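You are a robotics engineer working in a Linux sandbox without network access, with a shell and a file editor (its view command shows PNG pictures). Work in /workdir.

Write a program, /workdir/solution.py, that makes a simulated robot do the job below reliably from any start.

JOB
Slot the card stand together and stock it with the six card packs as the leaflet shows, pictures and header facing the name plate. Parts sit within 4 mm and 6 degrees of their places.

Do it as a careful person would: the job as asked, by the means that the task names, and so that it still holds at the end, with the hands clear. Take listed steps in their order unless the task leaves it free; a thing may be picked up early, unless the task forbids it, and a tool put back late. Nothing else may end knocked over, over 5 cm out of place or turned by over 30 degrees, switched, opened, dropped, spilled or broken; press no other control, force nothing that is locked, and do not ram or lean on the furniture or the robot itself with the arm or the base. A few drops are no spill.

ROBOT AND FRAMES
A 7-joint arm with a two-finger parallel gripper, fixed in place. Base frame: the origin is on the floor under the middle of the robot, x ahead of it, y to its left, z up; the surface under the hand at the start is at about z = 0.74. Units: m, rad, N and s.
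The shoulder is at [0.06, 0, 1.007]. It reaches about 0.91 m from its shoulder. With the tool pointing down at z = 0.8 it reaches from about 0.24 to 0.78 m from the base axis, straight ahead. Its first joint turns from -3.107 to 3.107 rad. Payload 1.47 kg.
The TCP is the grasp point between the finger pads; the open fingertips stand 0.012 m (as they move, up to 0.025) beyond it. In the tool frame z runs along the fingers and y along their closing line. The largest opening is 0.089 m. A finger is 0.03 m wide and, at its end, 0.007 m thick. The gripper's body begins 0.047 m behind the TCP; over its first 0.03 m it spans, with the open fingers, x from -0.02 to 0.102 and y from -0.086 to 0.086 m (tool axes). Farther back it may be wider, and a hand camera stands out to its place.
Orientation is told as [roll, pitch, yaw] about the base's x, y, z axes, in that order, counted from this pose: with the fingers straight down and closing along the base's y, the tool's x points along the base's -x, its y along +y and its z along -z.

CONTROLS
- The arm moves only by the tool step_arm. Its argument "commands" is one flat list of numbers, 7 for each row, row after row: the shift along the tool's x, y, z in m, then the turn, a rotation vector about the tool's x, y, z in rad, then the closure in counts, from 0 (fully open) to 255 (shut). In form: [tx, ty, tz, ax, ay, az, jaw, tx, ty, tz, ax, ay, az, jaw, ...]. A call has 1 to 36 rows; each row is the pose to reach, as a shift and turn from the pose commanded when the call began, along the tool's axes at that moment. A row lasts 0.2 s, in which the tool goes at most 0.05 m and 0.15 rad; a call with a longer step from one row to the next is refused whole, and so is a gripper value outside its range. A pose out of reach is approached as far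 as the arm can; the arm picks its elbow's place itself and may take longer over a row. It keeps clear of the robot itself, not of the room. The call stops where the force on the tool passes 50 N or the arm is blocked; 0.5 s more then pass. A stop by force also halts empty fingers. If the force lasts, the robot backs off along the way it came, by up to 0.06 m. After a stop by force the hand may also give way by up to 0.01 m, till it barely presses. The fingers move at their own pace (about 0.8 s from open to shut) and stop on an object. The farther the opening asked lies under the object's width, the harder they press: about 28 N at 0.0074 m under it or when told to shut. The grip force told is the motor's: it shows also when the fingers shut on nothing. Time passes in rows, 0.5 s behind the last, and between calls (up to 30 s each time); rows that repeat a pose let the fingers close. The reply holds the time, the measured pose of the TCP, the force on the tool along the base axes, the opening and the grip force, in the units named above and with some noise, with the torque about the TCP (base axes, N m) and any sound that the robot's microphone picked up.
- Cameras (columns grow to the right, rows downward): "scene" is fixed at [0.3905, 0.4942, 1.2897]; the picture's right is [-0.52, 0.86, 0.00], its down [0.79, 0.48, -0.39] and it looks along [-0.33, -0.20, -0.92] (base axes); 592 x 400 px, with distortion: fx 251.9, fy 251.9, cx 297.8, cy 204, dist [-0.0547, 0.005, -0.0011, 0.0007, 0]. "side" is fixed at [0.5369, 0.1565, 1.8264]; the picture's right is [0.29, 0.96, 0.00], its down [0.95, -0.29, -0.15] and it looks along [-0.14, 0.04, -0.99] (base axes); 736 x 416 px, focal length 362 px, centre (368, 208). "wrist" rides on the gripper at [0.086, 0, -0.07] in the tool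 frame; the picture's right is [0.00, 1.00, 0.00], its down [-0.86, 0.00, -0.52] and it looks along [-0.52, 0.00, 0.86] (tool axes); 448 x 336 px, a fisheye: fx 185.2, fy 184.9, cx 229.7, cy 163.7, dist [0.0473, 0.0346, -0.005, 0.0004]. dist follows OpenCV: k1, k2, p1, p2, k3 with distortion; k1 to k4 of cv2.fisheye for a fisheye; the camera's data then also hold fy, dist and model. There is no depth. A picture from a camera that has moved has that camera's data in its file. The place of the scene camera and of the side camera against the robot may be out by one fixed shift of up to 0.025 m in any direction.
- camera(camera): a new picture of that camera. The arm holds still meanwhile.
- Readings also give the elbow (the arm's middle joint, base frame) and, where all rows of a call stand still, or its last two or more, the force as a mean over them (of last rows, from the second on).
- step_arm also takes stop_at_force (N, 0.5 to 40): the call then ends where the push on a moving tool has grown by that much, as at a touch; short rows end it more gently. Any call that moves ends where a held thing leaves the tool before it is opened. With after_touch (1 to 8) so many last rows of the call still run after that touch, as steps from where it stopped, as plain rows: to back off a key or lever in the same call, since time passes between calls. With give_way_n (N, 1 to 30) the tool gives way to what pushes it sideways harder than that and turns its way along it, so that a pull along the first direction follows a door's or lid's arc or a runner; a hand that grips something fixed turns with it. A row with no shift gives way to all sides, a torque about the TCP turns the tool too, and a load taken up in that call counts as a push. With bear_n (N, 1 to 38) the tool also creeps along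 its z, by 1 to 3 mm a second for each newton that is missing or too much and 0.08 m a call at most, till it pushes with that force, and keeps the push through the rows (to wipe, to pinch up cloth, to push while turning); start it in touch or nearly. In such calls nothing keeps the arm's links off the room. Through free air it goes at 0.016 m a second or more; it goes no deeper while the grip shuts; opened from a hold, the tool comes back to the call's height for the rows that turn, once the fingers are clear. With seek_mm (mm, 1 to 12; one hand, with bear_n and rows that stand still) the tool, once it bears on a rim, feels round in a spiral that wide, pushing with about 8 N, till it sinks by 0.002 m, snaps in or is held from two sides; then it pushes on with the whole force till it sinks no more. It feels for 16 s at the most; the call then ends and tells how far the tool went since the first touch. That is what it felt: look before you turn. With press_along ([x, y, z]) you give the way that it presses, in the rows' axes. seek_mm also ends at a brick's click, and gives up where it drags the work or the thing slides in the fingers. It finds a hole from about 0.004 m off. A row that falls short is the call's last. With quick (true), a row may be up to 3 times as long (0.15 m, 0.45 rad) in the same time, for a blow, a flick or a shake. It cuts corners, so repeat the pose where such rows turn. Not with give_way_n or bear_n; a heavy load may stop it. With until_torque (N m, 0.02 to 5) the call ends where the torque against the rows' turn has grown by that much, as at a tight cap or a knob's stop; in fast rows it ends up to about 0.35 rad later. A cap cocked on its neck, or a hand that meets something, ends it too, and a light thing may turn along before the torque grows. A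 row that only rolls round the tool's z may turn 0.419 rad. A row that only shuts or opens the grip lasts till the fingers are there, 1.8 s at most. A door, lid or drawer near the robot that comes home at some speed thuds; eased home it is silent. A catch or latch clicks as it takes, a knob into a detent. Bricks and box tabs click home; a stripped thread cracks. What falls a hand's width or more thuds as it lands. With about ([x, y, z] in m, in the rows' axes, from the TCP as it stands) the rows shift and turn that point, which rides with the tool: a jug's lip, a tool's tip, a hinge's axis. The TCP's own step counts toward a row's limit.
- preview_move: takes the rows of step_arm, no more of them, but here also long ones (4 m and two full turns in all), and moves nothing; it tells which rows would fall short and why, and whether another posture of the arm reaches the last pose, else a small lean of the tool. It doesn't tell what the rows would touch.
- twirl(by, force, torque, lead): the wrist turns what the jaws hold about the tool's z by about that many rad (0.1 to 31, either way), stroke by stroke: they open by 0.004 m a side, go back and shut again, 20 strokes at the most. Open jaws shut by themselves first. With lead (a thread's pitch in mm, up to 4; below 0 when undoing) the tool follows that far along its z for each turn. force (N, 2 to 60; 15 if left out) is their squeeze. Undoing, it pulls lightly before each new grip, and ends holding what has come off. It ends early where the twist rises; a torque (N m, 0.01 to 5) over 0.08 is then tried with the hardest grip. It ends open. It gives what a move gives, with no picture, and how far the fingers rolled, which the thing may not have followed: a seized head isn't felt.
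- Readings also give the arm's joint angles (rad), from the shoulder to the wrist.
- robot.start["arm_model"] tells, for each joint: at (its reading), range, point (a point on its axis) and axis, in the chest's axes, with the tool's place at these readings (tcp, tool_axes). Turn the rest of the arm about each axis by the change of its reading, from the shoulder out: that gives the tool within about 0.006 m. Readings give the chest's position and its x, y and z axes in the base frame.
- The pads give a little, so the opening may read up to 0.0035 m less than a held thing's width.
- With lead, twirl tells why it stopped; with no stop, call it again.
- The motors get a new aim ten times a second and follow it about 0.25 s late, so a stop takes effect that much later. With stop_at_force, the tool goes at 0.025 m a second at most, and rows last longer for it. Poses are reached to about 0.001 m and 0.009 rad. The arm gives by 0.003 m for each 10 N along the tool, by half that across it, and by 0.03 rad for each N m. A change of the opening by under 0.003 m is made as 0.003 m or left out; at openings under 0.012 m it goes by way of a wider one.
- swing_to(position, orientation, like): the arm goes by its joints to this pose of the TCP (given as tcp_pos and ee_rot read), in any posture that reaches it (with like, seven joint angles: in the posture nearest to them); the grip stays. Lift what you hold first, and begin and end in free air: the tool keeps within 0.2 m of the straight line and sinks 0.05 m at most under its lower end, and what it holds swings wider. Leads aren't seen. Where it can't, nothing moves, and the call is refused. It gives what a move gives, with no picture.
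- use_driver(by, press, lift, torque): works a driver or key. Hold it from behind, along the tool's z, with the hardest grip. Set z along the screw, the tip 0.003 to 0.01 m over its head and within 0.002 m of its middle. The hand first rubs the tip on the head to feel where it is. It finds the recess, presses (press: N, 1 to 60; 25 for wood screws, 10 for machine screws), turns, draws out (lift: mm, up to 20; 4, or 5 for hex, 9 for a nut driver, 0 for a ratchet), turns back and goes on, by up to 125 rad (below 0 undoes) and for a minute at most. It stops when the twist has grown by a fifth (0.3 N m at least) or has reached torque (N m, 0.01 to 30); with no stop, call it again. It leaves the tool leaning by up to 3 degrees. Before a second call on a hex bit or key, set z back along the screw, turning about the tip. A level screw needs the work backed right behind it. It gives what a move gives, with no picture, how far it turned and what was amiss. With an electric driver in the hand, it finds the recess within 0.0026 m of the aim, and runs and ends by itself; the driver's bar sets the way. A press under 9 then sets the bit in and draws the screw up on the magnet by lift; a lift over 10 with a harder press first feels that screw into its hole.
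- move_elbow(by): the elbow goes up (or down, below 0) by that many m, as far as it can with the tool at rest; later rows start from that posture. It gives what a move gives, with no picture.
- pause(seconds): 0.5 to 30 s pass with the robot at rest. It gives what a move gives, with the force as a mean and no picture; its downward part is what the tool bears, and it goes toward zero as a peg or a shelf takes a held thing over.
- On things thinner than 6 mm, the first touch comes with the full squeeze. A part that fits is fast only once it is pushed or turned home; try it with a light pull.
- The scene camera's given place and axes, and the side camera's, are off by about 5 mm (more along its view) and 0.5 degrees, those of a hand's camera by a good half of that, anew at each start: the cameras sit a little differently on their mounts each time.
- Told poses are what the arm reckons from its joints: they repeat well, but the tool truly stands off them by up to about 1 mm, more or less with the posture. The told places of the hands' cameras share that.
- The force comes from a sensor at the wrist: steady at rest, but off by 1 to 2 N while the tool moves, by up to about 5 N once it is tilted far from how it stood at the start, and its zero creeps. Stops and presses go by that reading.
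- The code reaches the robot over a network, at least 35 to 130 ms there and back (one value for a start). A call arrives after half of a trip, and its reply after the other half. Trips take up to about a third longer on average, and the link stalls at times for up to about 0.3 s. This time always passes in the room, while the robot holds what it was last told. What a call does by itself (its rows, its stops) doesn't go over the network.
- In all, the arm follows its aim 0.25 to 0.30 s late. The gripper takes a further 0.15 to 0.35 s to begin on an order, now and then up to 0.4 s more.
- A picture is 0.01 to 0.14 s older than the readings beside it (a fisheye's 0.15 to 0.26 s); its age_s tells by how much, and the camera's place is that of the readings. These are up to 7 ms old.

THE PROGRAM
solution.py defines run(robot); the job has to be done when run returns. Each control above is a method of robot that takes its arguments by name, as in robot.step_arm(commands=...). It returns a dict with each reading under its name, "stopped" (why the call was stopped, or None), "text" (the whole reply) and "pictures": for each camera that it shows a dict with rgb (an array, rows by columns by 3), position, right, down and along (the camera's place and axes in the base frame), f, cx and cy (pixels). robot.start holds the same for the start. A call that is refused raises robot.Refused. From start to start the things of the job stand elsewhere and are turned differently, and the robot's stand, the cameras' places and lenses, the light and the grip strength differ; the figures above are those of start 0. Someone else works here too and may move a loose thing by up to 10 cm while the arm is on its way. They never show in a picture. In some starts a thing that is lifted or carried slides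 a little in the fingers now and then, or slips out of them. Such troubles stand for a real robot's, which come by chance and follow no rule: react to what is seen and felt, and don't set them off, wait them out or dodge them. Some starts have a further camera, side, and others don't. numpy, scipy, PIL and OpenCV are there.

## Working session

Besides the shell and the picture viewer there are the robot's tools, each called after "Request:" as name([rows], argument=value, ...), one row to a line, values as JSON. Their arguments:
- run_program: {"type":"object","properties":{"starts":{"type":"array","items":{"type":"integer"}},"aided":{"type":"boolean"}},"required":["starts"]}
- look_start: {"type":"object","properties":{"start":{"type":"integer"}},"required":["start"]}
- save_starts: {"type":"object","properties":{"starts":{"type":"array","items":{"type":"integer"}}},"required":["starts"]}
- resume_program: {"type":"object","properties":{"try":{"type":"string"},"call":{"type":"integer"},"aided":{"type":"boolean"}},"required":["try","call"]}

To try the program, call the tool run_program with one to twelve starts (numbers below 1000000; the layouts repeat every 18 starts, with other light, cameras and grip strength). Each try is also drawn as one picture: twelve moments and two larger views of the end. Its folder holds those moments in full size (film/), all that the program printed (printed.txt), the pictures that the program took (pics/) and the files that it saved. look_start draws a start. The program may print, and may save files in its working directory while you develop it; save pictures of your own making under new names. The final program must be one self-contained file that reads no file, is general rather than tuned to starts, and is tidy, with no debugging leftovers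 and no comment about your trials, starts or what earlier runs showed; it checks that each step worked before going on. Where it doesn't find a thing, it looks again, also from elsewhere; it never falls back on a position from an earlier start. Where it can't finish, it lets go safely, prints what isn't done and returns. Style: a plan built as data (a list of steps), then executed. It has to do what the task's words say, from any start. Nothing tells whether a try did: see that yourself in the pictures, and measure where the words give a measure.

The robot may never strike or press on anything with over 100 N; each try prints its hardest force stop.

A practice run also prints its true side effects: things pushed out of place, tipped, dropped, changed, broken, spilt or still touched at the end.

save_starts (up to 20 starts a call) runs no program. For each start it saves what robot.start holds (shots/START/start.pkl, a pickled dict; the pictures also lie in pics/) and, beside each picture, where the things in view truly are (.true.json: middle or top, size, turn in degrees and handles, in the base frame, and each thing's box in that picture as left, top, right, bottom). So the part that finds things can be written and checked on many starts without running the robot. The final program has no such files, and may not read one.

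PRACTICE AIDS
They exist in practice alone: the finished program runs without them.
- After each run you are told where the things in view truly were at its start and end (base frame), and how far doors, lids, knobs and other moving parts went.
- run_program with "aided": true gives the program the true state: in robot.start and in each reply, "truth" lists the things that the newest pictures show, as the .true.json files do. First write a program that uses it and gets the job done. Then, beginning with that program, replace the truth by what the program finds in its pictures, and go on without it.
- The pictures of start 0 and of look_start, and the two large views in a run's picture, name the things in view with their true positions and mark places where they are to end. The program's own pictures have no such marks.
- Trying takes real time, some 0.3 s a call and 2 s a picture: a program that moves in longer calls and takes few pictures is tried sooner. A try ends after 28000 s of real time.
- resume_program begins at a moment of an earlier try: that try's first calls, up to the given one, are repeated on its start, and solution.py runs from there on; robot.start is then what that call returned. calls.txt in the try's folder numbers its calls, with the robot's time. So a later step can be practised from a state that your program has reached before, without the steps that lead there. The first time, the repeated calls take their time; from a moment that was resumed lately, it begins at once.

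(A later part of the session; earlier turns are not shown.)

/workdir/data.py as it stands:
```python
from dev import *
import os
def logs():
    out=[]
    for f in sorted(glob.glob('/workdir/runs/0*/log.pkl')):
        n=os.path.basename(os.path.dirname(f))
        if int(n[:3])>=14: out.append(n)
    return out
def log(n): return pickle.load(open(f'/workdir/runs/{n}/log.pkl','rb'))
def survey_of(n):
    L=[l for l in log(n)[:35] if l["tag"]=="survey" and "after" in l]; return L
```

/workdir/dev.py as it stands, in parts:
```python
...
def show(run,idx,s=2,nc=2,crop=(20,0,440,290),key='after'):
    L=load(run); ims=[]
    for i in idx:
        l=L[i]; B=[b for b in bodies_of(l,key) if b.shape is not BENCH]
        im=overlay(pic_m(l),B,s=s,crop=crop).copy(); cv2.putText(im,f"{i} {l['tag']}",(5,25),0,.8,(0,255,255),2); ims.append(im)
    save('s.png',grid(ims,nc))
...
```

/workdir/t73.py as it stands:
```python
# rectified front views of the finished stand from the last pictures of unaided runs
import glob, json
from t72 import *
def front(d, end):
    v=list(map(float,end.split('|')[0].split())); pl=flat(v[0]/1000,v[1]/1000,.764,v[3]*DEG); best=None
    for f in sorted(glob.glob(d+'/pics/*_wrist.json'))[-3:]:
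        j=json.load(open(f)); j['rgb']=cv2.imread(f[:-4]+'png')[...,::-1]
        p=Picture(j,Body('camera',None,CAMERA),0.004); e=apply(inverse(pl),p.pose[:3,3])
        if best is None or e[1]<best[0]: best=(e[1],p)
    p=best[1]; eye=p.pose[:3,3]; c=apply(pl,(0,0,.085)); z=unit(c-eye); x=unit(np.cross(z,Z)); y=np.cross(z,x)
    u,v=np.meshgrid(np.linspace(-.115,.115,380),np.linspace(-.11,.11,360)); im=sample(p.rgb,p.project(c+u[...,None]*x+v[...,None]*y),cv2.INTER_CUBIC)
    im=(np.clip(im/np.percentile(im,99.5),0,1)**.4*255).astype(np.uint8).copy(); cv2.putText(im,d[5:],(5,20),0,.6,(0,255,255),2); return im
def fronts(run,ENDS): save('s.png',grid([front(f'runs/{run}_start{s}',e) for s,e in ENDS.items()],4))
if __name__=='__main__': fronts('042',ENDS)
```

Request:
run_program(starts=[172,173,174,175,176,177,178,179,180,181,182,183])

```text
start 172: the program ran to its end; ended at 704 s after 344 calls; force stops 0; side effects: none; picture: runs/085_start172/film.png
truly, at the start (base frame, m): stand plinth middle [0.437, 0.243, 0.755], turned -129.0 degrees; stepped side middle [0.324, 0.421, 0.824], turned -134.0 degrees; stepped side middle [0.367, 0.465, 0.824], turned -134.0 degrees; low rail middle [0.229, 0.323, 0.771], turned -44.0 degrees; tall rail middle [0.26, 0.355, 0.788], turned -44.0 degrees; tall rail middle [0.292, 0.387, 0.788], turned -44.0 degrees; header panel middle [0.403, 0.502, 0.814], turned -44.0 degrees; divided shelf middle [0.727, 0.118, 0.772], turned -44.0 degrees; strawberry card pack middle [0.598, 0.054, 0.784], turned -74.0 degrees; strawberry card pack middle [0.699, -0.126, 0.783], turned 102.0 degrees; divided shelf middle [0.869, 0.179, 0.772], turned 75.0 degrees; sunflower card pack middle [0.737, 0.026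, 0.784], turned -55.0 degrees; sunflower card pack middle [0.531, -0.017, 0.784], turned -27.0 degrees; divided shelf middle [0.59, 0.335, 0.772], turned -44.0 degrees; rose card pack middle [0.635, 0.109, 0.784], turned -41.0 degrees; rose card pack middle [0.714, -0.042, 0.784], turned 102.0 degrees
truly, at the end (base frame, m): stand plinth middle [0.438, 0.243, 0.755], turned -129.0 degrees; stepped side middle [0.489, 0.306, 0.825], turned -129.0 degrees; stepped side middle [0.386, 0.181, 0.825], turned -129.0 degrees; low rail middle [0.397, 0.276, 0.786], turned -129.0 degrees; tall rail middle [0.424, 0.254, 0.803], turned -129.0 degrees; tall rail middle [0.451, 0.232, 0.837], turned 51.0 degrees; header panel middle [0.478, 0.21, 0.897], turned -129.0 degrees; divided shelf middle [0.464, 0.22, 0.864], turned -129.0 degrees; strawberry card pack middle [0.383, 0.232, 0.813], turned -129.0 degrees; strawberry card pack middle [0.438, 0.3, 0.813], turned -130.0 degrees; divided shelf middle [0.438, 0.243, 0.83], turned 51.0 degrees; sunflower card pack middle [0.41, 0.21, 0.847], turned -130.0 degrees; sunflower card pack middle [0.465, 0.277, 0.847], turned -129.0 degrees; divided shelf middle [0.411, 0.265, 0.796], turned 51.0 degrees; rose card pack middle [0.491, 0.255, 0.881], turned -130.0 degrees; rose card pack middle [0.437, 0.188, 0.881], turned -130.0 degrees
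The stand is built and stocked.

start 173: the program ran to its end; ended at 685 s after 331 calls; force stops 0; side effects: none; picture: runs/085_start173/film.png
truly, at the start (base frame, m): stand plinth middle [0.493, 0.207, 0.755], turned -138.0 degrees; stepped side middle [0.371, 0.399, 0.824], turned -134.0 degrees; stepped side middle [0.414, 0.443, 0.824], turned -134.0 degrees; low rail middle [0.276, 0.301, 0.771], turned -44.0 degrees; tall rail middle [0.307, 0.333, 0.788], turned -44.0 degrees; tall rail middle [0.339, 0.365, 0.788], turned -44.0 degrees; header panel middle [0.45, 0.48, 0.814], turned -44.0 degrees; divided shelf middle [0.797, 0.093, 0.772], turned 125.0 degrees; strawberry card pack middle [0.636, 0.04, 0.784], turned -41.0 degrees; strawberry card pack middle [0.634, -0.113, 0.784], turned -38.0 degrees; divided shelf middle [0.801, 0.178, 0.772], turned 140.0 degrees; sunflower card pack middle [0.771, 0.023, 0.784], turned -41.0 degrees; sunflower card pack middle [0.591, -0.006, 0.784], turned -48.0 degrees; divided shelf middle [0.663, 0.293, 0.772], turned 132.0 degrees; rose card pack middle [0.699, 0.075, 0.784], turned -112.0 degrees; rose card pack middle [0.813, -0.064, 0.784], turned -65.0 degrees
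truly, at the end (base frame, m): stand plinth middle [0.493, 0.207, 0.755], turned -139.0 degrees; stepped side middle [0.554, 0.26, 0.825], turned -139.0 degrees; stepped side middle [0.433, 0.153, 0.825], turned -139.0 degrees; low rail middle [0.459, 0.246, 0.786], turned 41.0 degrees; tall rail middle [0.482, 0.219, 0.803], turned 41.0 degrees; tall rail middle [0.505, 0.193, 0.837], turned 41.0 degrees; header panel middle [0.528, 0.167, 0.897], turned -139.0 degrees; divided shelf middle [0.517, 0.18, 0.864], turned 41.0 degrees; strawberry card pack middle [0.505, 0.26, 0.813], turned -139.0 degrees; strawberry card pack middle [0.44, 0.205, 0.813], turned -139.0 degrees; divided shelf middle [0.494, 0.206, 0.83], turned 41.0 degrees; sunflower card pack middle [0.461, 0.178, 0.847], turned -139.0 degrees; sunflower card pack middle [0.527, 0.235, 0.847], turned -139.0 degrees; divided shelf middle [0.471, 0.233, 0.796], turned -139.0 degrees; rose card pack middle [0.485, 0.152, 0.881], turned -139.0 degrees; rose card pack middle [0.549, 0.208, 0.881], turned -139.0 degrees
The stand is built and stocked.

start 174: the program ran to its end; ended at 784 s after 398 calls; force stops 0; side effects: none; picture: runs/085_start174/film.png
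truly, at the start (base frame, m): stand plinth middle [0.371, 0.22, 0.755], turned 84.0 degrees; stepped side middle [0.231, 0.446, 0.824], turned -135.0 degrees; stepped side middle [0.275, 0.489, 0.824], turned -135.0 degrees; low rail middle [0.134, 0.349, 0.771], turned -45.0 degrees; tall rail middle [0.166, 0.381, 0.788], turned -45.0 degrees; tall rail middle [0.198, 0.413, 0.788], turned -45.0 degrees; header panel middle [0.312, 0.526, 0.814], turned -45.0 degrees; divided shelf middle [0.628, 0.136, 0.772], turned -45.0 degrees; strawberry card pack middle [0.49, 0.083, 0.784], turned -42.0 degrees; strawberry card pack middle [0.534, -0.075, 0.784], turned -149.0 degrees; divided shelf middle [0.717, 0.053, 0.772], turned 47.0 degrees; sunflower card pack middle [0.769, 0.197, 0.784], turned -129.0 degrees; sunflower card pack middle [0.606, 0.06, 0.784], turned -64.0 degrees; divided shelf middle [0.495, 0.355, 0.772], turned -45.0 degrees; rose card pack middle [0.636, 0.215, 0.784], turned 142.0 degrees; rose card pack middle [0.699, 0.137, 0.784], turned -28.0 degrees
truly, at the end (base frame, m): stand plinth middle [0.371, 0.22, 0.755], turned 84.0 degrees; stepped side middle [0.363, 0.14, 0.825], turned 84.0 degrees; stepped side middle [0.379, 0.301, 0.825], turned 84.0 degrees; low rail middle [0.423, 0.215, 0.786], turned -96.0 degrees; tall rail middle [0.354, 0.222, 0.837], turned -96.0 degrees; tall rail middle [0.388, 0.218, 0.803], turned -96.0 degrees; header panel middle [0.319, 0.225, 0.897], turned 84.0 degrees; divided shelf middle [0.336, 0.224, 0.864], turned 84.0 degrees; strawberry card pack middle [0.402, 0.174, 0.813], turned 84.0 degrees; strawberry card pack middle [0.409, 0.26, 0.813], turned 86.0 degrees; divided shelf middle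 [0.371, 0.22, 0.83], turned 84.0 degrees; sunflower card pack middle [0.376, 0.263, 0.847], turned 84.0 degrees; sunflower card pack middle [0.367, 0.178, 0.847], turned 85.0 degrees; divided shelf middle [0.405, 0.217, 0.796], turned -96.0 degrees; rose card pack middle [0.331, 0.181, 0.881], turned 84.0 degrees; rose card pack middle [0.34, 0.267, 0.881], turned 83.0 degrees
The stand is built and stocked.

start 175: the program ran to its end; ended at 655 s after 330 calls; force stops 0; side effects: none; picture: runs/085_start175/film.png
truly, at the start (base frame, m): stand plinth middle [0.464, 0.346, 0.755], turned 153.0 degrees; stepped side middle [0.301, 0.538, 0.824], turned -132.0 degrees; stepped side middle [0.342, 0.584, 0.824], turned -132.0 degrees; low rail middle [0.209, 0.437, 0.771], turned -42.0 degrees; tall rail middle [0.239, 0.47, 0.788], turned -42.0 degrees; tall rail middle [0.269, 0.504, 0.788], turned -42.0 degrees; header panel middle [0.377, 0.622, 0.814], turned -42.0 degrees; divided shelf middle [0.714, 0.25, 0.772], turned -42.0 degrees; strawberry card pack middle [0.625, 0.194, 0.784], turned -128.0 degrees; strawberry card pack middle [0.554, 0.066, 0.784], turned -50.0 degrees; divided shelf middle [0.758, 0.298, 0.772], turned -42.0 degrees; sunflower card pack middle [0.856, 0.28, 0.784], turned -32.0 degrees; sunflower card pack middle [0.535, 0.142, 0.784], turned -46.0 degrees; divided shelf middle [0.595, 0.446, 0.772], turned 118.0 degrees; rose card pack middle [0.718, 0.168, 0.784], turned -76.0 degrees; rose card pack middle [0.678, 0.014, 0.784], turned -143.0 degrees
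truly, at the end (base frame, m): stand plinth middle [0.464, 0.346, 0.755], turned 153.0 degrees; stepped side middle [0.536, 0.309, 0.825], turned 153.0 degrees; stepped side middle [0.391, 0.382, 0.825], turned 153.0 degrees; low rail middle [0.487, 0.393, 0.786], turned -27.0 degrees; tall rail middle [0.471, 0.361, 0.803], turned -27.0 degrees; tall rail middle [0.455, 0.33, 0.837], turned -27.0 degrees; header panel middle [0.44, 0.299, 0.897], turned 153.0 degrees; divided shelf middle [0.463, 0.345, 0.83], turned 153.0 degrees; strawberry card pack middle [0.442, 0.397, 0.813], turned 154.0 degrees; strawberry card pack middle [0.519, 0.358, 0.813], turned 154.0 degrees; divided shelf middle [0.447, 0.314, 0.864], turned 153.0 degrees; sunflower card pack middle [0.425, 0.366, 0.847], turned 153.0 degrees; sunflower card pack middle [0.501, 0.326, 0.847], turned 153.0 degrees; divided shelf middle [0.479, 0.376, 0.796], turned 153.0 degrees; rose card pack middle [0.409, 0.334, 0.881], turned 154.0 degrees; rose card pack middle [0.485, 0.295, 0.881], turned 153.0 degrees
The stand is built and stocked.

start 176: the program ran to its end; ended at 762 s after 382 calls; force stops 0; side effects: none; picture: runs/085_start176/film.png
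truly, at the start (base frame, m): stand plinth middle [0.544, 0.152, 0.755], turned -32.0 degrees; stepped side middle [0.392, 0.38, 0.824], turned -134.0 degrees; stepped side middle [0.435, 0.425, 0.824], turned -134.0 degrees; low rail middle [0.297, 0.282, 0.771], turned -44.0 degrees; tall rail middle [0.328, 0.314, 0.788], turned -44.0 degrees; tall rail middle [0.36, 0.347, 0.788], turned -44.0 degrees; header panel middle [0.47, 0.462, 0.814], turned -44.0 degrees; divided shelf middle [0.796, 0.08, 0.772], turned -44.0 degrees; strawberry card pack middle [0.66, 0.024, 0.784], turned -41.0 degrees; strawberry card pack middle [0.698, -0.102, 0.784], turned -48.0 degrees; divided shelf middle [0.916, 0.113, 0.772], turned -32.0 degrees; sunflower card pack middle [0.657, -0.115, 0.784], turned 137.0 degrees; sunflower card pack middle [0.615, -0.023, 0.784], turned -48.0 degrees; divided shelf middle [0.658, 0.296, 0.772], turned -44.0 degrees; rose card pack middle [0.726, 0.057, 0.784], turned 97.0 degrees; rose card pack middle [0.781, -0.048, 0.784], turned -51.0 degrees
truly, at the end (base frame, m): stand plinth middle [0.544, 0.152, 0.755], turned -32.0 degrees; stepped side middle [0.475, 0.195, 0.825], turned -32.0 degrees; stepped side middle [0.613, 0.109, 0.825], turned -32.0 degrees; low rail middle [0.516, 0.107, 0.786], turned -32.0 degrees; tall rail middle [0.535, 0.138, 0.803], turned 148.0 degrees; tall rail middle [0.554, 0.167, 0.837], turned 148.0 degrees; header panel middle [0.572, 0.197, 0.897], turned -32.0 degrees; divided shelf middle [0.545, 0.153, 0.83], turned -32.0 degrees; strawberry card pack middle [0.488, 0.146, 0.813], turned -32.0 degrees; strawberry card pack middle [0.562, 0.099, 0.813], turned -32.0 degrees; divided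 shelf middle [0.563, 0.183, 0.864], turned -32.0 degrees; sunflower card pack middle [0.581, 0.129, 0.847], turned -32.0 degrees; sunflower card pack middle [0.507, 0.176, 0.847], turned -32.0 degrees; divided shelf middle [0.526, 0.123, 0.796], turned 148.0 degrees; rose card pack middle [0.526, 0.205, 0.881], turned -32.0 degrees; rose card pack middle [0.599, 0.159, 0.881], turned -31.0 degrees
The stand is built and stocked.

start 177: the program ran to its end; ended at 660 s after 339 calls; force stops 0; side effects: none; picture: runs/085_start177/film.png
truly, at the start (base frame, m): stand plinth middle [0.442, 0.134, 0.755], turned 45.0 degrees; stepped side middle [0.299, 0.389, 0.824], turned -135.0 degrees; stepped side middle [0.342, 0.433, 0.824], turned -135.0 degrees; low rail middle [0.203, 0.292, 0.771], turned -45.0 degrees; tall rail middle [0.235, 0.324, 0.788], turned -45.0 degrees; tall rail middle [0.266, 0.356, 0.788], turned -45.0 degrees; header panel middle [0.379, 0.47, 0.814], turned -45.0 degrees; divided shelf middle [0.7, 0.084, 0.772], turned -45.0 degrees; strawberry card pack middle [0.563, 0.029, 0.784], turned -42.0 degrees; strawberry card pack middle [0.561, -0.082, 0.784], turned -157.0 degrees; divided shelf middle [0.834, 0.154, 0.772], turned 4.0 degrees; sunflower card pack middle [0.661, -0.077, 0.784], turned 155.0 degrees; sunflower card pack middle [0.517, -0.017, 0.784], turned -49.0 degrees; divided shelf middle [0.564, 0.302, 0.772], turned -45.0 degrees; rose card pack middle [0.621, 0.05, 0.784], turned -82.0 degrees; rose card pack middle [0.626, -0.15, 0.784], turned 103.0 degrees
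truly, at the end (base frame, m): stand plinth middle [0.442, 0.134, 0.755], turned 45.0 degrees; stepped side middle [0.385, 0.077, 0.825], turned 45.0 degrees; stepped side middle [0.499, 0.191, 0.825], turned 45.0 degrees; low rail middle [0.479, 0.097, 0.786], turned -135.0 degrees; tall rail middle [0.454, 0.122, 0.803], turned 45.0 degrees; tall rail middle [0.429, 0.147, 0.837], turned -135.0 degrees; header panel middle [0.405, 0.171, 0.897], turned 45.0 degrees; divided shelf middle [0.416, 0.159, 0.864], turned 45.0 degrees; strawberry card pack middle [0.497, 0.138, 0.813], turned 45.0 degrees; strawberry card pack middle [0.435, 0.078, 0.813], turned 45.0 degrees; divided shelf middle [0.466, 0.109, 0.796], turned 45.0 degrees; sunflower card pack middle [0.472, 0.164, 0.847], turned 46.0 degrees; sunflower card pack middle [0.411, 0.102, 0.847], turned 46.0 degrees; divided shelf middle [0.441, 0.134, 0.83], turned -135.0 degrees; rose card pack middle [0.447, 0.188, 0.881], turned 46.0 degrees; rose card pack middle [0.386, 0.127, 0.881], turned 45.0 degrees
The stand is built and stocked.

start 178: the program ran to its end; ended at 1040 s after 452 calls; force stops 0; side effects: none; picture: runs/085_start178/film.png
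truly, at the start (base frame, m): stand plinth middle [0.524, -0.015, 0.755], turned -90.0 degrees; stepped side middle [0.543, 0.234, 0.824], turned 180.0 degrees; stepped side middle [0.605, 0.234, 0.824], turned 180.0 degrees; low rail middle [0.406, 0.236, 0.771], turned -90.0 degrees; tall rail middle [0.451, 0.235, 0.788], turned -90.0 degrees; tall rail middle [0.496, 0.235, 0.788], turned -90.0 degrees; header panel middle [0.656, 0.233, 0.814], turned -90.0 degrees; divided shelf middle [0.614, -0.297, 0.772], turned 89.0 degrees; strawberry card pack middle [0.471, -0.237, 0.784], turned 95.0 degrees; strawberry card pack middle [0.419, -0.454, 0.75], turned -10.0 degrees; divided shelf middle [0.667, -0.267, 0.772], turned -90.0 degrees; sunflower card pack middle [0.541, -0.293, 0.784], turned -159.0 degrees; sunflower card pack middle [0.38, -0.296, 0.784], turned 103.0 degrees; divided shelf middle [0.664, -0.017, 0.772], turned -90.0 degrees; rose card pack middle [0.425, -0.258, 0.784], turned 95.0 degrees; rose card pack middle [0.551, -0.456, 0.75], turned -172.0 degrees
truly, at the end (base frame, m): stand plinth middle [0.525, -0.015, 0.755], turned -90.0 degrees; stepped side middle [0.526, 0.066, 0.825], turned -91.0 degrees; stepped side middle [0.524, -0.096, 0.825], turned -90.0 degrees; low rail middle [0.473, -0.015, 0.786], turned -90.0 degrees; tall rail middle [0.508, -0.015, 0.803], turned 90.0 degrees; tall rail middle [0.543, -0.016, 0.837], turned 90.0 degrees; header panel middle [0.577, -0.016, 0.897], turned -90.0 degrees; divided shelf middle [0.525, -0.016, 0.83], turned -91.0 degrees; strawberry card pack middle [0.489, 0.028, 0.813], turned -90.0 degrees; strawberry card pack middle [0.489, -0.058, 0.813], turned -90.0 degrees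; divided shelf middle [0.56, -0.015, 0.864], turned -90.0 degrees; sunflower card pack middle [0.525, -0.059, 0.847], turned -90.0 degrees; sunflower card pack middle [0.526, 0.027, 0.847], turned -90.0 degrees; divided shelf middle [0.491, -0.015, 0.796], turned 90.0 degrees; rose card pack middle [0.561, 0.027, 0.881], turned -90.0 degrees; rose card pack middle [0.561, -0.059, 0.881], turned -90.0 degrees
The stand is built and stocked.

start 179: the program ran to its end; ended at 692 s after 364 calls; force stops 0; side effects: none; picture: runs/085_start179/film.png
truly, at the start (base frame, m): stand plinth middle [0.554, 0.123, 0.755], turned 143.0 degrees; stepped side middle [0.393, 0.348, 0.824], turned -133.0 degrees; stepped side middle [0.436, 0.393, 0.824], turned -133.0 degrees; low rail middle [0.3, 0.249, 0.771], turned -43.0 degrees; tall rail middle [0.331, 0.282, 0.788], turned -43.0 degrees; tall rail middle [0.361, 0.315, 0.788], turned -43.0 degrees; header panel middle [0.471, 0.431, 0.814], turned -43.0 degrees; divided shelf middle [0.801, 0.051, 0.772], turned -43.0 degrees; strawberry card pack middle [0.684, -0.015, 0.784], turned -128.0 degrees; strawberry card pack middle [0.79, -0.157, 0.784], turned -145.0 degrees; divided shelf middle [0.926, 0.04, 0.772], turned 116.0 degrees; sunflower card pack middle [0.766, -0.02, 0.784], turned -12.0 degrees; sunflower card pack middle [0.62, -0.053, 0.784], turned -47.0 degrees; divided shelf middle [0.634, 0.251, 0.772], turned 133.0 degrees; rose card pack middle [0.762, -0.117, 0.784], turned -137.0 degrees; rose card pack middle [0.68, -0.111, 0.784], turned 30.0 degrees
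truly, at the end (base frame, m): stand plinth middle [0.555, 0.123, 0.755], turned 143.0 degrees; stepped side middle [0.619, 0.073, 0.825], turned 143.0 degrees; stepped side middle [0.49, 0.172, 0.825], turned 143.0 degrees; low rail middle [0.586, 0.164, 0.786], turned 143.0 degrees; tall rail middle [0.565, 0.136, 0.803], turned -37.0 degrees; tall rail middle [0.543, 0.109, 0.837], turned -37.0 degrees; header panel middle [0.522, 0.081, 0.897], turned 143.0 degrees; divided shelf middle [0.576, 0.149, 0.796], turned 143.0 degrees; strawberry card pack middle [0.541, 0.177, 0.813], turned 143.0 degrees; strawberry card pack middle [0.61, 0.122, 0.813], turned 143.0 degrees; divided shelf middle [0.533, 0.094, 0.864], turned -37.0 degrees; sunflower card pack middle [0.521, 0.149, 0.847], turned 143.0 degrees; sunflower card pack middle [0.589, 0.097, 0.847], turned 143.0 degrees; divided shelf middle [0.554, 0.121, 0.83], turned 143.0 degrees; rose card pack middle [0.499, 0.12, 0.881], turned 142.0 degrees; rose card pack middle [0.568, 0.068, 0.881], turned 142.0 degrees
The stand is built and stocked.

start 180: the program ran to its end; ended at 747 s after 375 calls; force stops 0; side effects: none; picture: runs/085_start180/film.png
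truly, at the start (base frame, m): stand plinth middle [0.458, 0.323, 0.755], turned 149.0 degrees; stepped side middle [0.274, 0.508, 0.824], turned -135.0 degrees; stepped side middle [0.318, 0.552, 0.824], turned -135.0 degrees; low rail middle [0.178, 0.411, 0.771], turned -45.0 degrees; tall rail middle [0.21, 0.443, 0.788], turned -45.0 degrees; tall rail middle [0.241, 0.475, 0.788], turned -45.0 degrees; header panel middle [0.354, 0.589, 0.814], turned -45.0 degrees; divided shelf middle [0.675, 0.202, 0.772], turned -45.0 degrees; strawberry card pack middle [0.537, 0.148, 0.784], turned -42.0 degrees; strawberry card pack middle [0.574, 0.021, 0.784], turned -49.0 degrees; divided shelf middle [0.807, 0.273, 0.772], turned 7.0 degrees; sunflower card pack middle [0.665, 0.114, 0.784], turned -42.0 degrees; sunflower card pack middle [0.653, 0.047, 0.784], turned -71.0 degrees; divided shelf middle [0.539, 0.42, 0.772], turned -45.0 degrees; rose card pack middle [0.583, 0.195, 0.784], turned -42.0 degrees; rose card pack middle [0.581, -0.047, 0.784], turned -58.0 degrees
truly, at the end (base frame, m): stand plinth middle [0.458, 0.323, 0.755], turned 149.0 degrees; stepped side middle [0.528, 0.282, 0.825], turned 149.0 degrees; stepped side middle [0.389, 0.365, 0.825], turned 149.0 degrees; low rail middle [0.485, 0.368, 0.786], turned 149.0 degrees; tall rail middle [0.467, 0.338, 0.803], turned -31.0 degrees; tall rail middle [0.449, 0.308, 0.837], turned 149.0 degrees; header panel middle [0.431, 0.278, 0.897], turned 149.0 degrees; divided shelf middle [0.44, 0.293, 0.864], turned 149.0 degrees; strawberry card pack middle [0.513, 0.332, 0.813], turned 149.0 degrees; strawberry card pack middle [0.44, 0.376, 0.813], turned 149.0 degrees; divided shelf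 middle [0.476, 0.353, 0.796], turned 149.0 degrees; sunflower card pack middle [0.496, 0.301, 0.847], turned 149.0 degrees; sunflower card pack middle [0.422, 0.344, 0.847], turned 148.0 degrees; divided shelf middle [0.458, 0.322, 0.83], turned -31.0 degrees; rose card pack middle [0.403, 0.315, 0.881], turned 149.0 degrees; rose card pack middle [0.479, 0.272, 0.881], turned 149.0 degrees
The stand is built and stocked.

start 181: the program ran to its end; ended at 613 s after 320 calls; force stops 0; side effects: none; picture: runs/085_start181/film.png
truly, at the start (base frame, m): stand plinth middle [0.249, 0.343, 0.755], turned -141.0 degrees; stepped side middle [0.088, 0.597, 0.824], turned -131.0 degrees; stepped side middle [0.129, 0.644, 0.824], turned -131.0 degrees; low rail middle [-0.002, 0.494, 0.771], turned -41.0 degrees; tall rail middle [0.027, 0.528, 0.788], turned -41.0 degrees; tall rail middle [0.057, 0.562, 0.788], turned -41.0 degrees; header panel middle [0.162, 0.682, 0.814], turned -41.0 degrees; divided shelf middle [0.514, 0.302, 0.772], turned -38.0 degrees; strawberry card pack middle [0.371, 0.253, 0.784], turned -38.0 degrees; strawberry card pack middle [0.448, 0.076, 0.784], turned 82.0 degrees; divided shelf middle [0.588, 0.32, 0.772], turned -46.0 degrees; sunflower card pack middle [0.474, 0.241, 0.784], turned -125.0 degrees; sunflower card pack middle [0.34, 0.178, 0.784], turned -13.0 degrees; divided shelf middle [0.349, 0.566, 0.772], turned -40.0 degrees; rose card pack middle [0.536, 0.172, 0.784], turned 120.0 degrees; rose card pack middle [0.612, 0.392, 0.784], turned 148.0 degrees
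truly, at the end (base frame, m): stand plinth middle [0.249, 0.343, 0.755], turned -141.0 degrees; stepped side middle [0.312, 0.394, 0.825], turned -141.0 degrees; stepped side middle [0.187, 0.292, 0.825], turned -141.0 degrees; low rail middle [0.217, 0.384, 0.786], turned 39.0 degrees; tall rail middle [0.239, 0.356, 0.803], turned 39.0 degrees; tall rail middle [0.261, 0.329, 0.837], turned 39.0 degrees; header panel middle [0.283, 0.302, 0.897], turned -141.0 degrees; divided shelf middle [0.271, 0.315, 0.864], turned 39.0 degrees; strawberry card pack middle [0.194, 0.344, 0.813], turned -141.0 degrees; strawberry card pack middle [0.261, 0.396, 0.813], turned -141.0 degrees; divided shelf middle [0.25, 0.342, 0.83], turned 39.0 degrees; sunflower card pack middle [0.216, 0.315, 0.847], turned -141.0 degrees; sunflower card pack middle [0.283, 0.369, 0.847], turned -141.0 degrees; divided shelf middle [0.227, 0.369, 0.796], turned -141.0 degrees; rose card pack middle [0.304, 0.343, 0.881], turned -141.0 degrees; rose card pack middle [0.238, 0.289, 0.881], turned -141.0 degrees
The stand is built and stocked.

start 182: the program ran to its end; ended at 813 s after 378 calls; force stops 0; side effects: none; picture: runs/085_start182/film.png
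truly, at the start (base frame, m): stand plinth middle [0.53, 0.276, 0.755], turned -45.0 degrees; stepped side middle [0.365, 0.464, 0.824], turned -135.0 degrees; stepped side middle [0.409, 0.508, 0.824], turned -135.0 degrees; low rail middle [0.269, 0.368, 0.771], turned -45.0 degrees; tall rail middle [0.301, 0.4, 0.788], turned -45.0 degrees; tall rail middle [0.332, 0.431, 0.788], turned -45.0 degrees; header panel middle [0.445, 0.544, 0.814], turned -45.0 degrees; divided shelf middle [0.764, 0.156, 0.772], turned -45.0 degrees; strawberry card pack middle [0.758, -0.031, 0.784], turned 110.0 degrees; strawberry card pack middle [0.731, -0.146, 0.75], turned -157.0 degrees; divided shelf middle [0.802, 0.035, 0.772], turned 145.0 degrees; sunflower card pack middle [0.887, 0.194, 0.784], turned -26.0 degrees; sunflower card pack middle [0.632, -0.038, 0.784], turned -79.0 degrees; divided shelf middle [0.629, 0.375, 0.772], turned -45.0 degrees; rose card pack middle [0.672, 0.148, 0.784], turned -42.0 degrees; rose card pack middle [0.692, 0.035, 0.784], turned 120.0 degrees
truly, at the end (base frame, m): stand plinth middle [0.531, 0.276, 0.755], turned -45.0 degrees; stepped side middle [0.473, 0.334, 0.825], turned -45.0 degrees; stepped side middle [0.588, 0.219, 0.825], turned -45.0 degrees; low rail middle [0.494, 0.239, 0.786], turned 135.0 degrees; tall rail middle [0.519, 0.264, 0.803], turned 135.0 degrees; tall rail middle [0.543, 0.289, 0.837], turned 135.0 degrees; header panel middle [0.568, 0.314, 0.897], turned -45.0 degrees; divided shelf middle [0.556, 0.302, 0.864], turned -45.0 degrees; strawberry card pack middle [0.536, 0.222, 0.813], turned -45.0 degrees; strawberry card pack middle [0.475, 0.283, 0.813], turned -45.0 degrees; divided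 shelf middle [0.532, 0.277, 0.83], turned 135.0 degrees; sunflower card pack middle [0.5, 0.307, 0.847], turned -45.0 degrees; sunflower card pack middle [0.561, 0.246, 0.847], turned -45.0 degrees; divided shelf middle [0.506, 0.253, 0.796], turned 135.0 degrees; rose card pack middle [0.525, 0.332, 0.881], turned -45.0 degrees; rose card pack middle [0.586, 0.27, 0.881], turned -45.0 degrees
The stand is built and stocked.

start 183: the program ran to its end; ended at 701 s after 338 calls; force stops 0; side effects: none; picture: runs/085_start183/film.png
truly, at the start (base frame, m): stand plinth middle [0.46, 0.205, 0.755], turned -45.0 degrees; stepped side middle [0.295, 0.393, 0.824], turned -135.0 degrees; stepped side middle [0.338, 0.437, 0.824], turned -135.0 degrees; low rail middle [0.198, 0.297, 0.771], turned -45.0 degrees; tall rail middle [0.23, 0.329, 0.788], turned -45.0 degrees; tall rail middle [0.262, 0.361, 0.788], turned -45.0 degrees; header panel middle [0.375, 0.474, 0.814], turned -45.0 degrees; divided shelf middle [0.693, 0.085, 0.772], turned -45.0 degrees; strawberry card pack middle [0.555, 0.032, 0.784], turned -42.0 degrees; strawberry card pack middle [0.631, 0.012, 0.784], turned -53.0 degrees; divided shelf middle [0.803, 0.147, 0.772], turned -142.0 degrees; sunflower card pack middle [0.783, -0.002, 0.784], turned 73.0 degrees; sunflower card pack middle [0.681, -0.029, 0.784], turned -131.0 degrees; divided shelf middle [0.62, 0.226, 0.772], turned 136.0 degrees; rose card pack middle [0.485, -0.048, 0.784], turned -49.0 degrees; rose card pack middle [0.718, -0.082, 0.784], turned -145.0 degrees
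truly, at the end (base frame, m): stand plinth middle [0.46, 0.205, 0.755], turned -45.0 degrees; stepped side middle [0.403, 0.263, 0.825], turned -45.0 degrees; stepped side middle [0.517, 0.148, 0.825], turned -45.0 degrees; low rail middle [0.424, 0.168, 0.786], turned 135.0 degrees; tall rail middle [0.448, 0.193, 0.803], turned 135.0 degrees; tall rail middle [0.473, 0.218, 0.837], turned 135.0 degrees; header panel middle [0.497, 0.243, 0.897], turned -45.0 degrees; divided shelf middle [0.485, 0.231, 0.864], turned -45.0 degrees; strawberry card pack middle [0.404, 0.211, 0.813], turned -44.0 degrees; strawberry card pack middle [0.466, 0.15, 0.813], turned -44.0 degrees; divided shelf middle [0.436, 0.181, 0.796], turned -45.0 degrees; sunflower card pack middle [0.49, 0.177, 0.847], turned -45.0 degrees; sunflower card pack middle [0.429, 0.236, 0.847], turned -45.0 degrees; divided shelf middle [0.46, 0.207, 0.83], turned -45.0 degrees; rose card pack middle [0.454, 0.261, 0.881], turned -45.0 degrees; rose card pack middle [0.515, 0.2, 0.881], turned -44.0 degrees
The stand is built and stocked.
```

```bash
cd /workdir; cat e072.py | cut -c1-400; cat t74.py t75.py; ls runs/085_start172
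```

```text
from t73 import *
ENDS = {
150: "391 175 755 149|461 133 825 149|322 216 825 149|418 220 786 149|400 190 803 -31|382 160 837 -31|364 130 897 149|373 144 864 149|447 183 813 149|372 225 813 149|390 174 830 149|428 152 847 149|353 196 847 149|409 204 796 -31|336 167 881 149|409 123 881 149",
151: "486 253 755 -41|426 306 825 -41|546 199 825 -41|451 213 786 138|475 240 803 -42|498 266 837 138|521 292 897 -42|463 227 796 -42|494 197 813 -42|430 255 813 -42|510 279 864 -42|453 281 847 -42|517 223 847 -42|486 253 830 138|476 307 881 -41|541 250 881 -42",
152: "448 146 755 78|431 67 825 78|465 225 825 78|499 135 786 78|465 142 803 -102|431 150 837 78|397 157 897 78|448 147 830 78|492 181 813 78|473 96 813 78|482 139 796 -102|457 187 847 78|439 103 847 78|413 153 864 78|404 111 881 78|422 195 881 78",
153: "486 257 755 54|438 192 825 54|533 323 825 54|528 226 786 54|500 247 803 54|471 268 837 54|444 288 897 54|458 279 864 54|490 202 813 54|540 271 813 54|486 258 830 54|510 292 847 54|461 221 847 54|514 237 796 -126|433 243 881 54|483 312 881 54",
154: "437 243 755 -129|489 305 825 -129|386 180 825 -129|397 276 786 -129|424 254 803 51|452 231 837 51|479 209 897 -130|466 221 864 -129|384 231 813 -129|438 297 813 -129|439 243 830 51|411 209 847 -129|465 276 847 -127|411 264 796 51|492 254 881 -129|438 188 881 -129",
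155: "493 207 755 -138|554 260 825 -138|433 153 825 -138|458 246 786 -138|482 219 803 42|505 193 837 -138|528 167 897 -138|517 180 864 42|503 261 813 -139|438 205 813 -138|493 206 830 42|461 177 847 -138|525 235 847 -139|471 232 796 -138|484 152 881 -138|549 208 881 -138",
156: "372 220 755 84|363 140 825 84|379 301 825 84|423 215 786 -96|388 218 803 -96|354 222 837 84|319 225 897 84|336 224 864 84|411 259 813 84|403 174 813 84|371 221 830 -95|373 263 847 86|367 176 847 84|405 216 796 -96|341 267 881 85|332 181 881 84",
157: "464 346 755 153|536 309 825 153|391 382 825 153|487 392 786 153|471 361 803 153|455 329 837 -27|440 298 897 153|463 345 830 -26|441 396 813 154|517 357 813 153|447 314 864 153|502 326 847 153|426 365 847 154|479 376 796 153|409 335 881 153|487 295 881 153",
158: "544 152 755 -32|476 196 825 -32|613 110 825 -32|517 108 786 -32|535 138 803 148|554 168 837 148|572 197 897 -32|526 124 796 -32|489 147 813 -32|562 101 813 -32|563 182 864 -32|580 129 847 -32|507 176 847 -32|545 153 830 148|526 204 881 -33|599 159 881 -32",
159: "442 134 755 45|385 77 825 45|499 192 825 45|479 97 786 45|454 122 803 -135|429 147 837 -135|405 171 897 45|417 160 864 45|437 78 813 45|498 140 813 46|467 111 796 -135|472 165 847 45|411 104 847 45|442 135 830 -135|446 191 881 45|386 130 881 45",
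}
show(ENDS); fronts('072',ENDS)
# recovery episodes in unaided runs: runs of high pictures after the survey
import glob, json, sys, numpy as np
for d in sorted(glob.glob(f'runs/{sys.argv[1]}_*')):
    calls=[l.split() for l in open(d+'/calls.txt')]; cams=[c for c in calls if c[3]=='camera']
    fs=sorted(glob.glob(d+'/pics/*_wrist.json')); 
    fs=fs[-len(cams):]
    z=[json.load(open(f))['position'][2] for f in fs]
    idx=[int(c[0]) for c in cams]
    s=''.join('H' if h>1.0 else '.' for h in z)
    print(d[5:],len(fs),s)
    k=12
    while k<len(s)-4:
        if s[k:k+3]=='HHH' and idx[k+2]-idx[k]<=9:
            j=k
            while j<len(s) and s[j]=='H': j+=1
            print('    ',k,j-k,'call',idx[k],'t',cams[k][1],fs[k][-14:],np.round(z[k:j],2)); k=j
        else: k+=1
import glob, sys
from data import *
E=eval(sys.argv[2]); ims=[]
for s,k in E:
    d=f'runs/{sys.argv[1]}_start{s}'; calls=[l.split() for l in open(d+'/calls.txt')]; cams=[c for c in calls if c[3]=='camera']
    fs=sorted(glob.glob(d+'/pics/*_wrist.png'))[-len(cams):]
    for j in (k-2,k-1,k,k+1):
        im=cv2.imread(fs[j])[...,::-1].astype(float); im=(np.clip(im/np.percentile(im,99),0,1)**.8*255).astype(np.uint8).copy()
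        cv2.putText(im,f'{s} call {cams[j][0]} t {cams[j][1]}',(5,20),0,.6,(0,255,255),2); ims.append(im)
save('s.png',grid(ims,4))
calls.txt
film
film.png
pics
printed.txt
solution.py
```

```bash
cd /workdir; cat > e085.py <<'EOF'
from t73 import *
ENDS = {
172: "438 243 755 -129|489 306 825 -129|386 181 825 -129|397 276 786 -129|424 254 803 -129|451 232 837 51|478 210 897 -129|464 220 864 -129|383 232 813 -129|438 300 813 -130|438 243 830 51|410 210 847 -130|465 277 847 -129|411 265 796 51|491 255 881 -130|437 188 881 -130",
173: "493 207 755 -139|554 260 825 -139|433 153 825 -139|459 246 786 41|482 219 803 41|505 193 837 41|528 167 897 -139|517 180 864 41|505 260 813 -139|440 205 813 -139|494 206 830 41|461 178 847 -139|527 235 847 -139|471 233 796 -139|485 152 881 -139|549 208 881 -139",
174: "371 220 755 84|363 140 825 84|379 301 825 84|423 215 786 -96|354 222 837 -96|388 218 803 -96|319 225 897 84|336 224 864 84|402 174 813 84|409 260 813 86|371 220 830 84|376 263 847 84|367 178 847 85|405 217 796 -96|331 181 881 84|340 267 881 83",
175: "464 346 755 153|536 309 825 153|391 382 825 153|487 393 786 -27|471 361 803 -27|455 330 837 -27|440 299 897 153|463 345 830 153|442 397 813 154|519 358 813 154|447 314 864 153|425 366 847 153|501 326 847 153|479 376 796 153|409 334 881 154|485 295 881 153",
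176: "544 152 755 -32|475 195 825 -32|613 109 825 -32|516 107 786 -32|535 138 803 148|554 167 837 148|572 197 897 -32|545 153 830 -32|488 146 813 -32|562 99 813 -32|563 183 864 -32|581 129 847 -32|507 176 847 -32|526 123 796 148|526 205 881 -32|599 159 881 -31",
177: "442 134 755 45|385 77 825 45|499 191 825 45|479 97 786 -135|454 122 803 45|429 147 837 -135|405 171 897 45|416 159 864 45|497 138 813 45|435 78 813 45|466 109 796 45|472 164 847 46|411 102 847 46|441 134 830 -135|447 188 881 46|386 127 881 45",
178: "525 -15 755 -90|526 66 825 -91|524 -96 825 -90|473 -15 786 -90|508 -15 803 90|543 -16 837 90|577 -16 897 -90|525 -16 830 -91|489 28 813 -90|489 -58 813 -90|560 -15 864 -90|525 -59 847 -90|526 27 847 -90|491 -15 796 90|561 27 881 -90|561 -59 881 -90",
179: "555 123 755 143|619 73 825 143|490 172 825 143|586 164 786 143|565 136 803 -37|543 109 837 -37|522 81 897 143|576 149 796 143|541 177 813 143|610 122 813 143|533 94 864 -37|521 149 847 143|589 97 847 143|554 121 830 143|499 120 881 142|568 68 881 142",
180: "458 323 755 149|528 282 825 149|389 365 825 149|485 368 786 149|467 338 803 -31|449 308 837 149|431 278 897 149|440 293 864 149|513 332 813 149|440 376 813 149|476 353 796 149|496 301 847 149|422 344 847 148|458 322 830 -31|403 315 881 149|479 272 881 149",
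181: "249 343 755 -141|312 394 825 -141|187 292 825 -141|217 384 786 39|239 356 803 39|261 329 837 39|283 302 897 -141|271 315 864 39|194 344 813 -141|261 396 813 -141|250 342 830 39|216 315 847 -141|283 369 847 -141|227 369 796 -141|304 343 881 -141|238 289 881 -141",
182: "531 276 755 -45|473 334 825 -45|588 219 825 -45|494 239 786 135|519 264 803 135|543 289 837 135|568 314 897 -45|556 302 864 -45|536 222 813 -45|475 283 813 -45|532 277 830 135|500 307 847 -45|561 246 847 -45|506 253 796 135|525 332 881 -45|586 270 881 -45",
183: "460 205 755 -45|403 263 825 -45|517 148 825 -45|424 168 786 135|448 193 803 135|473 218 837 135|497 243 897 -45|485 231 864 -45|404 211 813 -44|466 150 813 -44|436 181 796 -45|490 177 847 -45|429 236 847 -45|460 207 830 -45|454 261 881 -45|515 200 881 -44",
}
show(ENDS); fronts('085',ENDS)
EOF
python3 e085.py; python3 t74.py 085; cat runs/085_*/printed.txt | sort | uniq -c; cmp solution.py runs/085_start172/solution.py && echo same
```

```text
172 0.4 1.6 0.4 0.5 0.7 0.8 1.6 0.5 0.5 1.5 1.8 1.5 1.6 2.5 1.4 | max 2.5 yaw 1
173 0.7 1.6 0.8 1.3 1.0 0.7 1.3 1.5 1.2 1.3 1.3 2.3 1.5 3.4 1.9 | max 3.4 yaw 0
174 1.2 0.5 0.6 0.5 0.5 0.6 0.6 0.5 1.2 1.2 1.7 0.5 1.4 0.8 2.2 | max 2.2 yaw 2
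175 0.6 1.0 0.9 1.2 1.2 0.4 1.5 1.5 1.6 0.9 1.7 1.0 1.8 1.7 0.9 | max 1.8 yaw 1
176 0.2 0.2 0.6 0.9 0.8 0.6 1.5 1.5 1.0 1.4 0.9 2.2 1.6 2.3 1.4 | max 2.3 yaw 1
177 0.9 0.9 0.3 0.6 0.9 0.3 1.4 1.1 0.9 2.6 0.5 2.6 0.4 2.6 1.1 | max 2.6 yaw 1
178 1.1 1.2 0.6 0.6 1.2 1.1 0.5 1.1 1.1 1.0 2.2 1.0 2.0 1.4 1.4 | max 2.2 yaw 1
179 1.4 0.1 1.1 1.2 1.5 1.4 1.5 2.3 2.0 1.8 1.4 0.9 0.9 3.7 1.7 | max 3.7 yaw 1
180 1.0 0.9 0.3 0.3 0.3 0.3 0.5 1.1 0.5 3.1 1.0 2.0 0.6 1.2 1.4 | max 3.1 yaw 1
181 0.4 1.3 1.1 1.2 1.1 1.0 0.9 1.5 1.3 0.8 0.5 1.4 1.6 1.5 0.4 | max 1.6 yaw 0
182 0.5 0.9 0.3 0.6 0.8 0.9 1.4 1.5 1.8 1.9 1.2 1.8 0.4 2.6 0.5 | max 2.6 yaw 0
183 0.7 0.9 1.2 0.6 0.9 0.9 1.4 2.1 1.2 1.9 0.6 1.8 1.7 1.9 1.2 | max 2.1 yaw 1
085_start172 93 HHHHHHHHHHH......................H...HH..H..............HH.H..HH.H..HH....HH.H............HHH
085_start173 89 HHHHHHHHHHH..................H...HH..H..............HH.H..HH.H..HH....HH.H............HHH
085_start174 114 HHHHHHHHHHH.....HHH......HHH.....HHH..HHH..........H...HH..H..HHH..H.........HH.H..HH.H..HH....................HHH
     16 3 call 52 t 125.8 066_wrist.json [1.02 1.02 1.02]
     25 3 call 85 t 188.4 105_wrist.json [1.05 1.05 1.05]
     33 3 call 114 t 260.0 138_wrist.json [1.02 1.02 1.02]
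     62 3 call 229 t 489.6 264_wrist.json [1.11 1.11 1.11]
085_start175 93 HHHHHHHHHHH......................H...HH..H....H.........HH.H..HH.H..HH....HH.H........HH..HHH
085_start176 108 HHHHHHHHHHH................HHH....HHH..H...HH..H...HHH............HH.H..HH....HH....HHH..HH.H............HHH
     27 3 call 95 t 230.6 117_wrist.json [1.04 1.04 1.04]
     34 3 call 120 t 279.4 145_wrist.json [1.04 1.04 1.04]
     51 3 call 185 t 411.3 216_wrist.json [1.02 1.02 1.02]
     84 3 call 304 t 629.2 343_wrist.json [1.05 1.05 1.05]
085_start177 98 HHHHHHHHHHH..................H...HH..H....H.............HH.H..HH.H..HH....HH.H..HHH............HHH
     80 3 call 286 t 568.2 324_wrist.json [1.05 1.05 1.05]
085_start178 123 HHHHHHHHHHH............HHH......H...HH..H....H....HHH.HHH...............HH.H...HH.H..HH....HH.H................HHH......HHH
     23 3 call 73 t 163.7 092_wrist.json [1.04 1.04 1.04]
     50 3 call 182 t 400.0 215_wrist.json [1.05 1.05 1.05]
     54 3 call 197 t 450.9 232_wrist.json [1.05 1.05 1.05]
     111 3 call 413 t 967.8 461_wrist.json [1.05 1.05 1.05]
085_start179 106 HHHHHHHHHHH.........HHH......HHH..........H...HHHHH...H....H.........HH.H..HH.H..HH....HH.H........HH..HHH
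     20 3 call 64 t 154.8 080_wrist.json [1.02 1.02 1.02]
     29 3 call 100 t 216.9 121_wrist.json [1.02 1.02 1.02]
     46 5 call 164 t 342.0 193_wrist.json [1.11 1.08 1.11 1.1  1.1 ]
085_start180 104 HHHHHHHHHHH............HHH..........H...HH..H....H.............HH.H......HH.H..HH....HH.H............HHH
     23 3 call 84 t 172.5 103_wrist.json [1.02 1.02 1.02]
085_start181 89 HHHHHHHHHHH..................H...HH..H....H.........HH.H..HH.H..HH....HH.H............HHH
085_start182 101 HHHHHHHHHHH......................H...HH..H..............HH.H......HH.H..HH....HH.H................HHH
085_start183 93 HHHHHHHHHHH..................H...HH..H....H.............HH.H..HH.H..HH....HH.H............HHH
     12 The stand is built and stocked.
same
```

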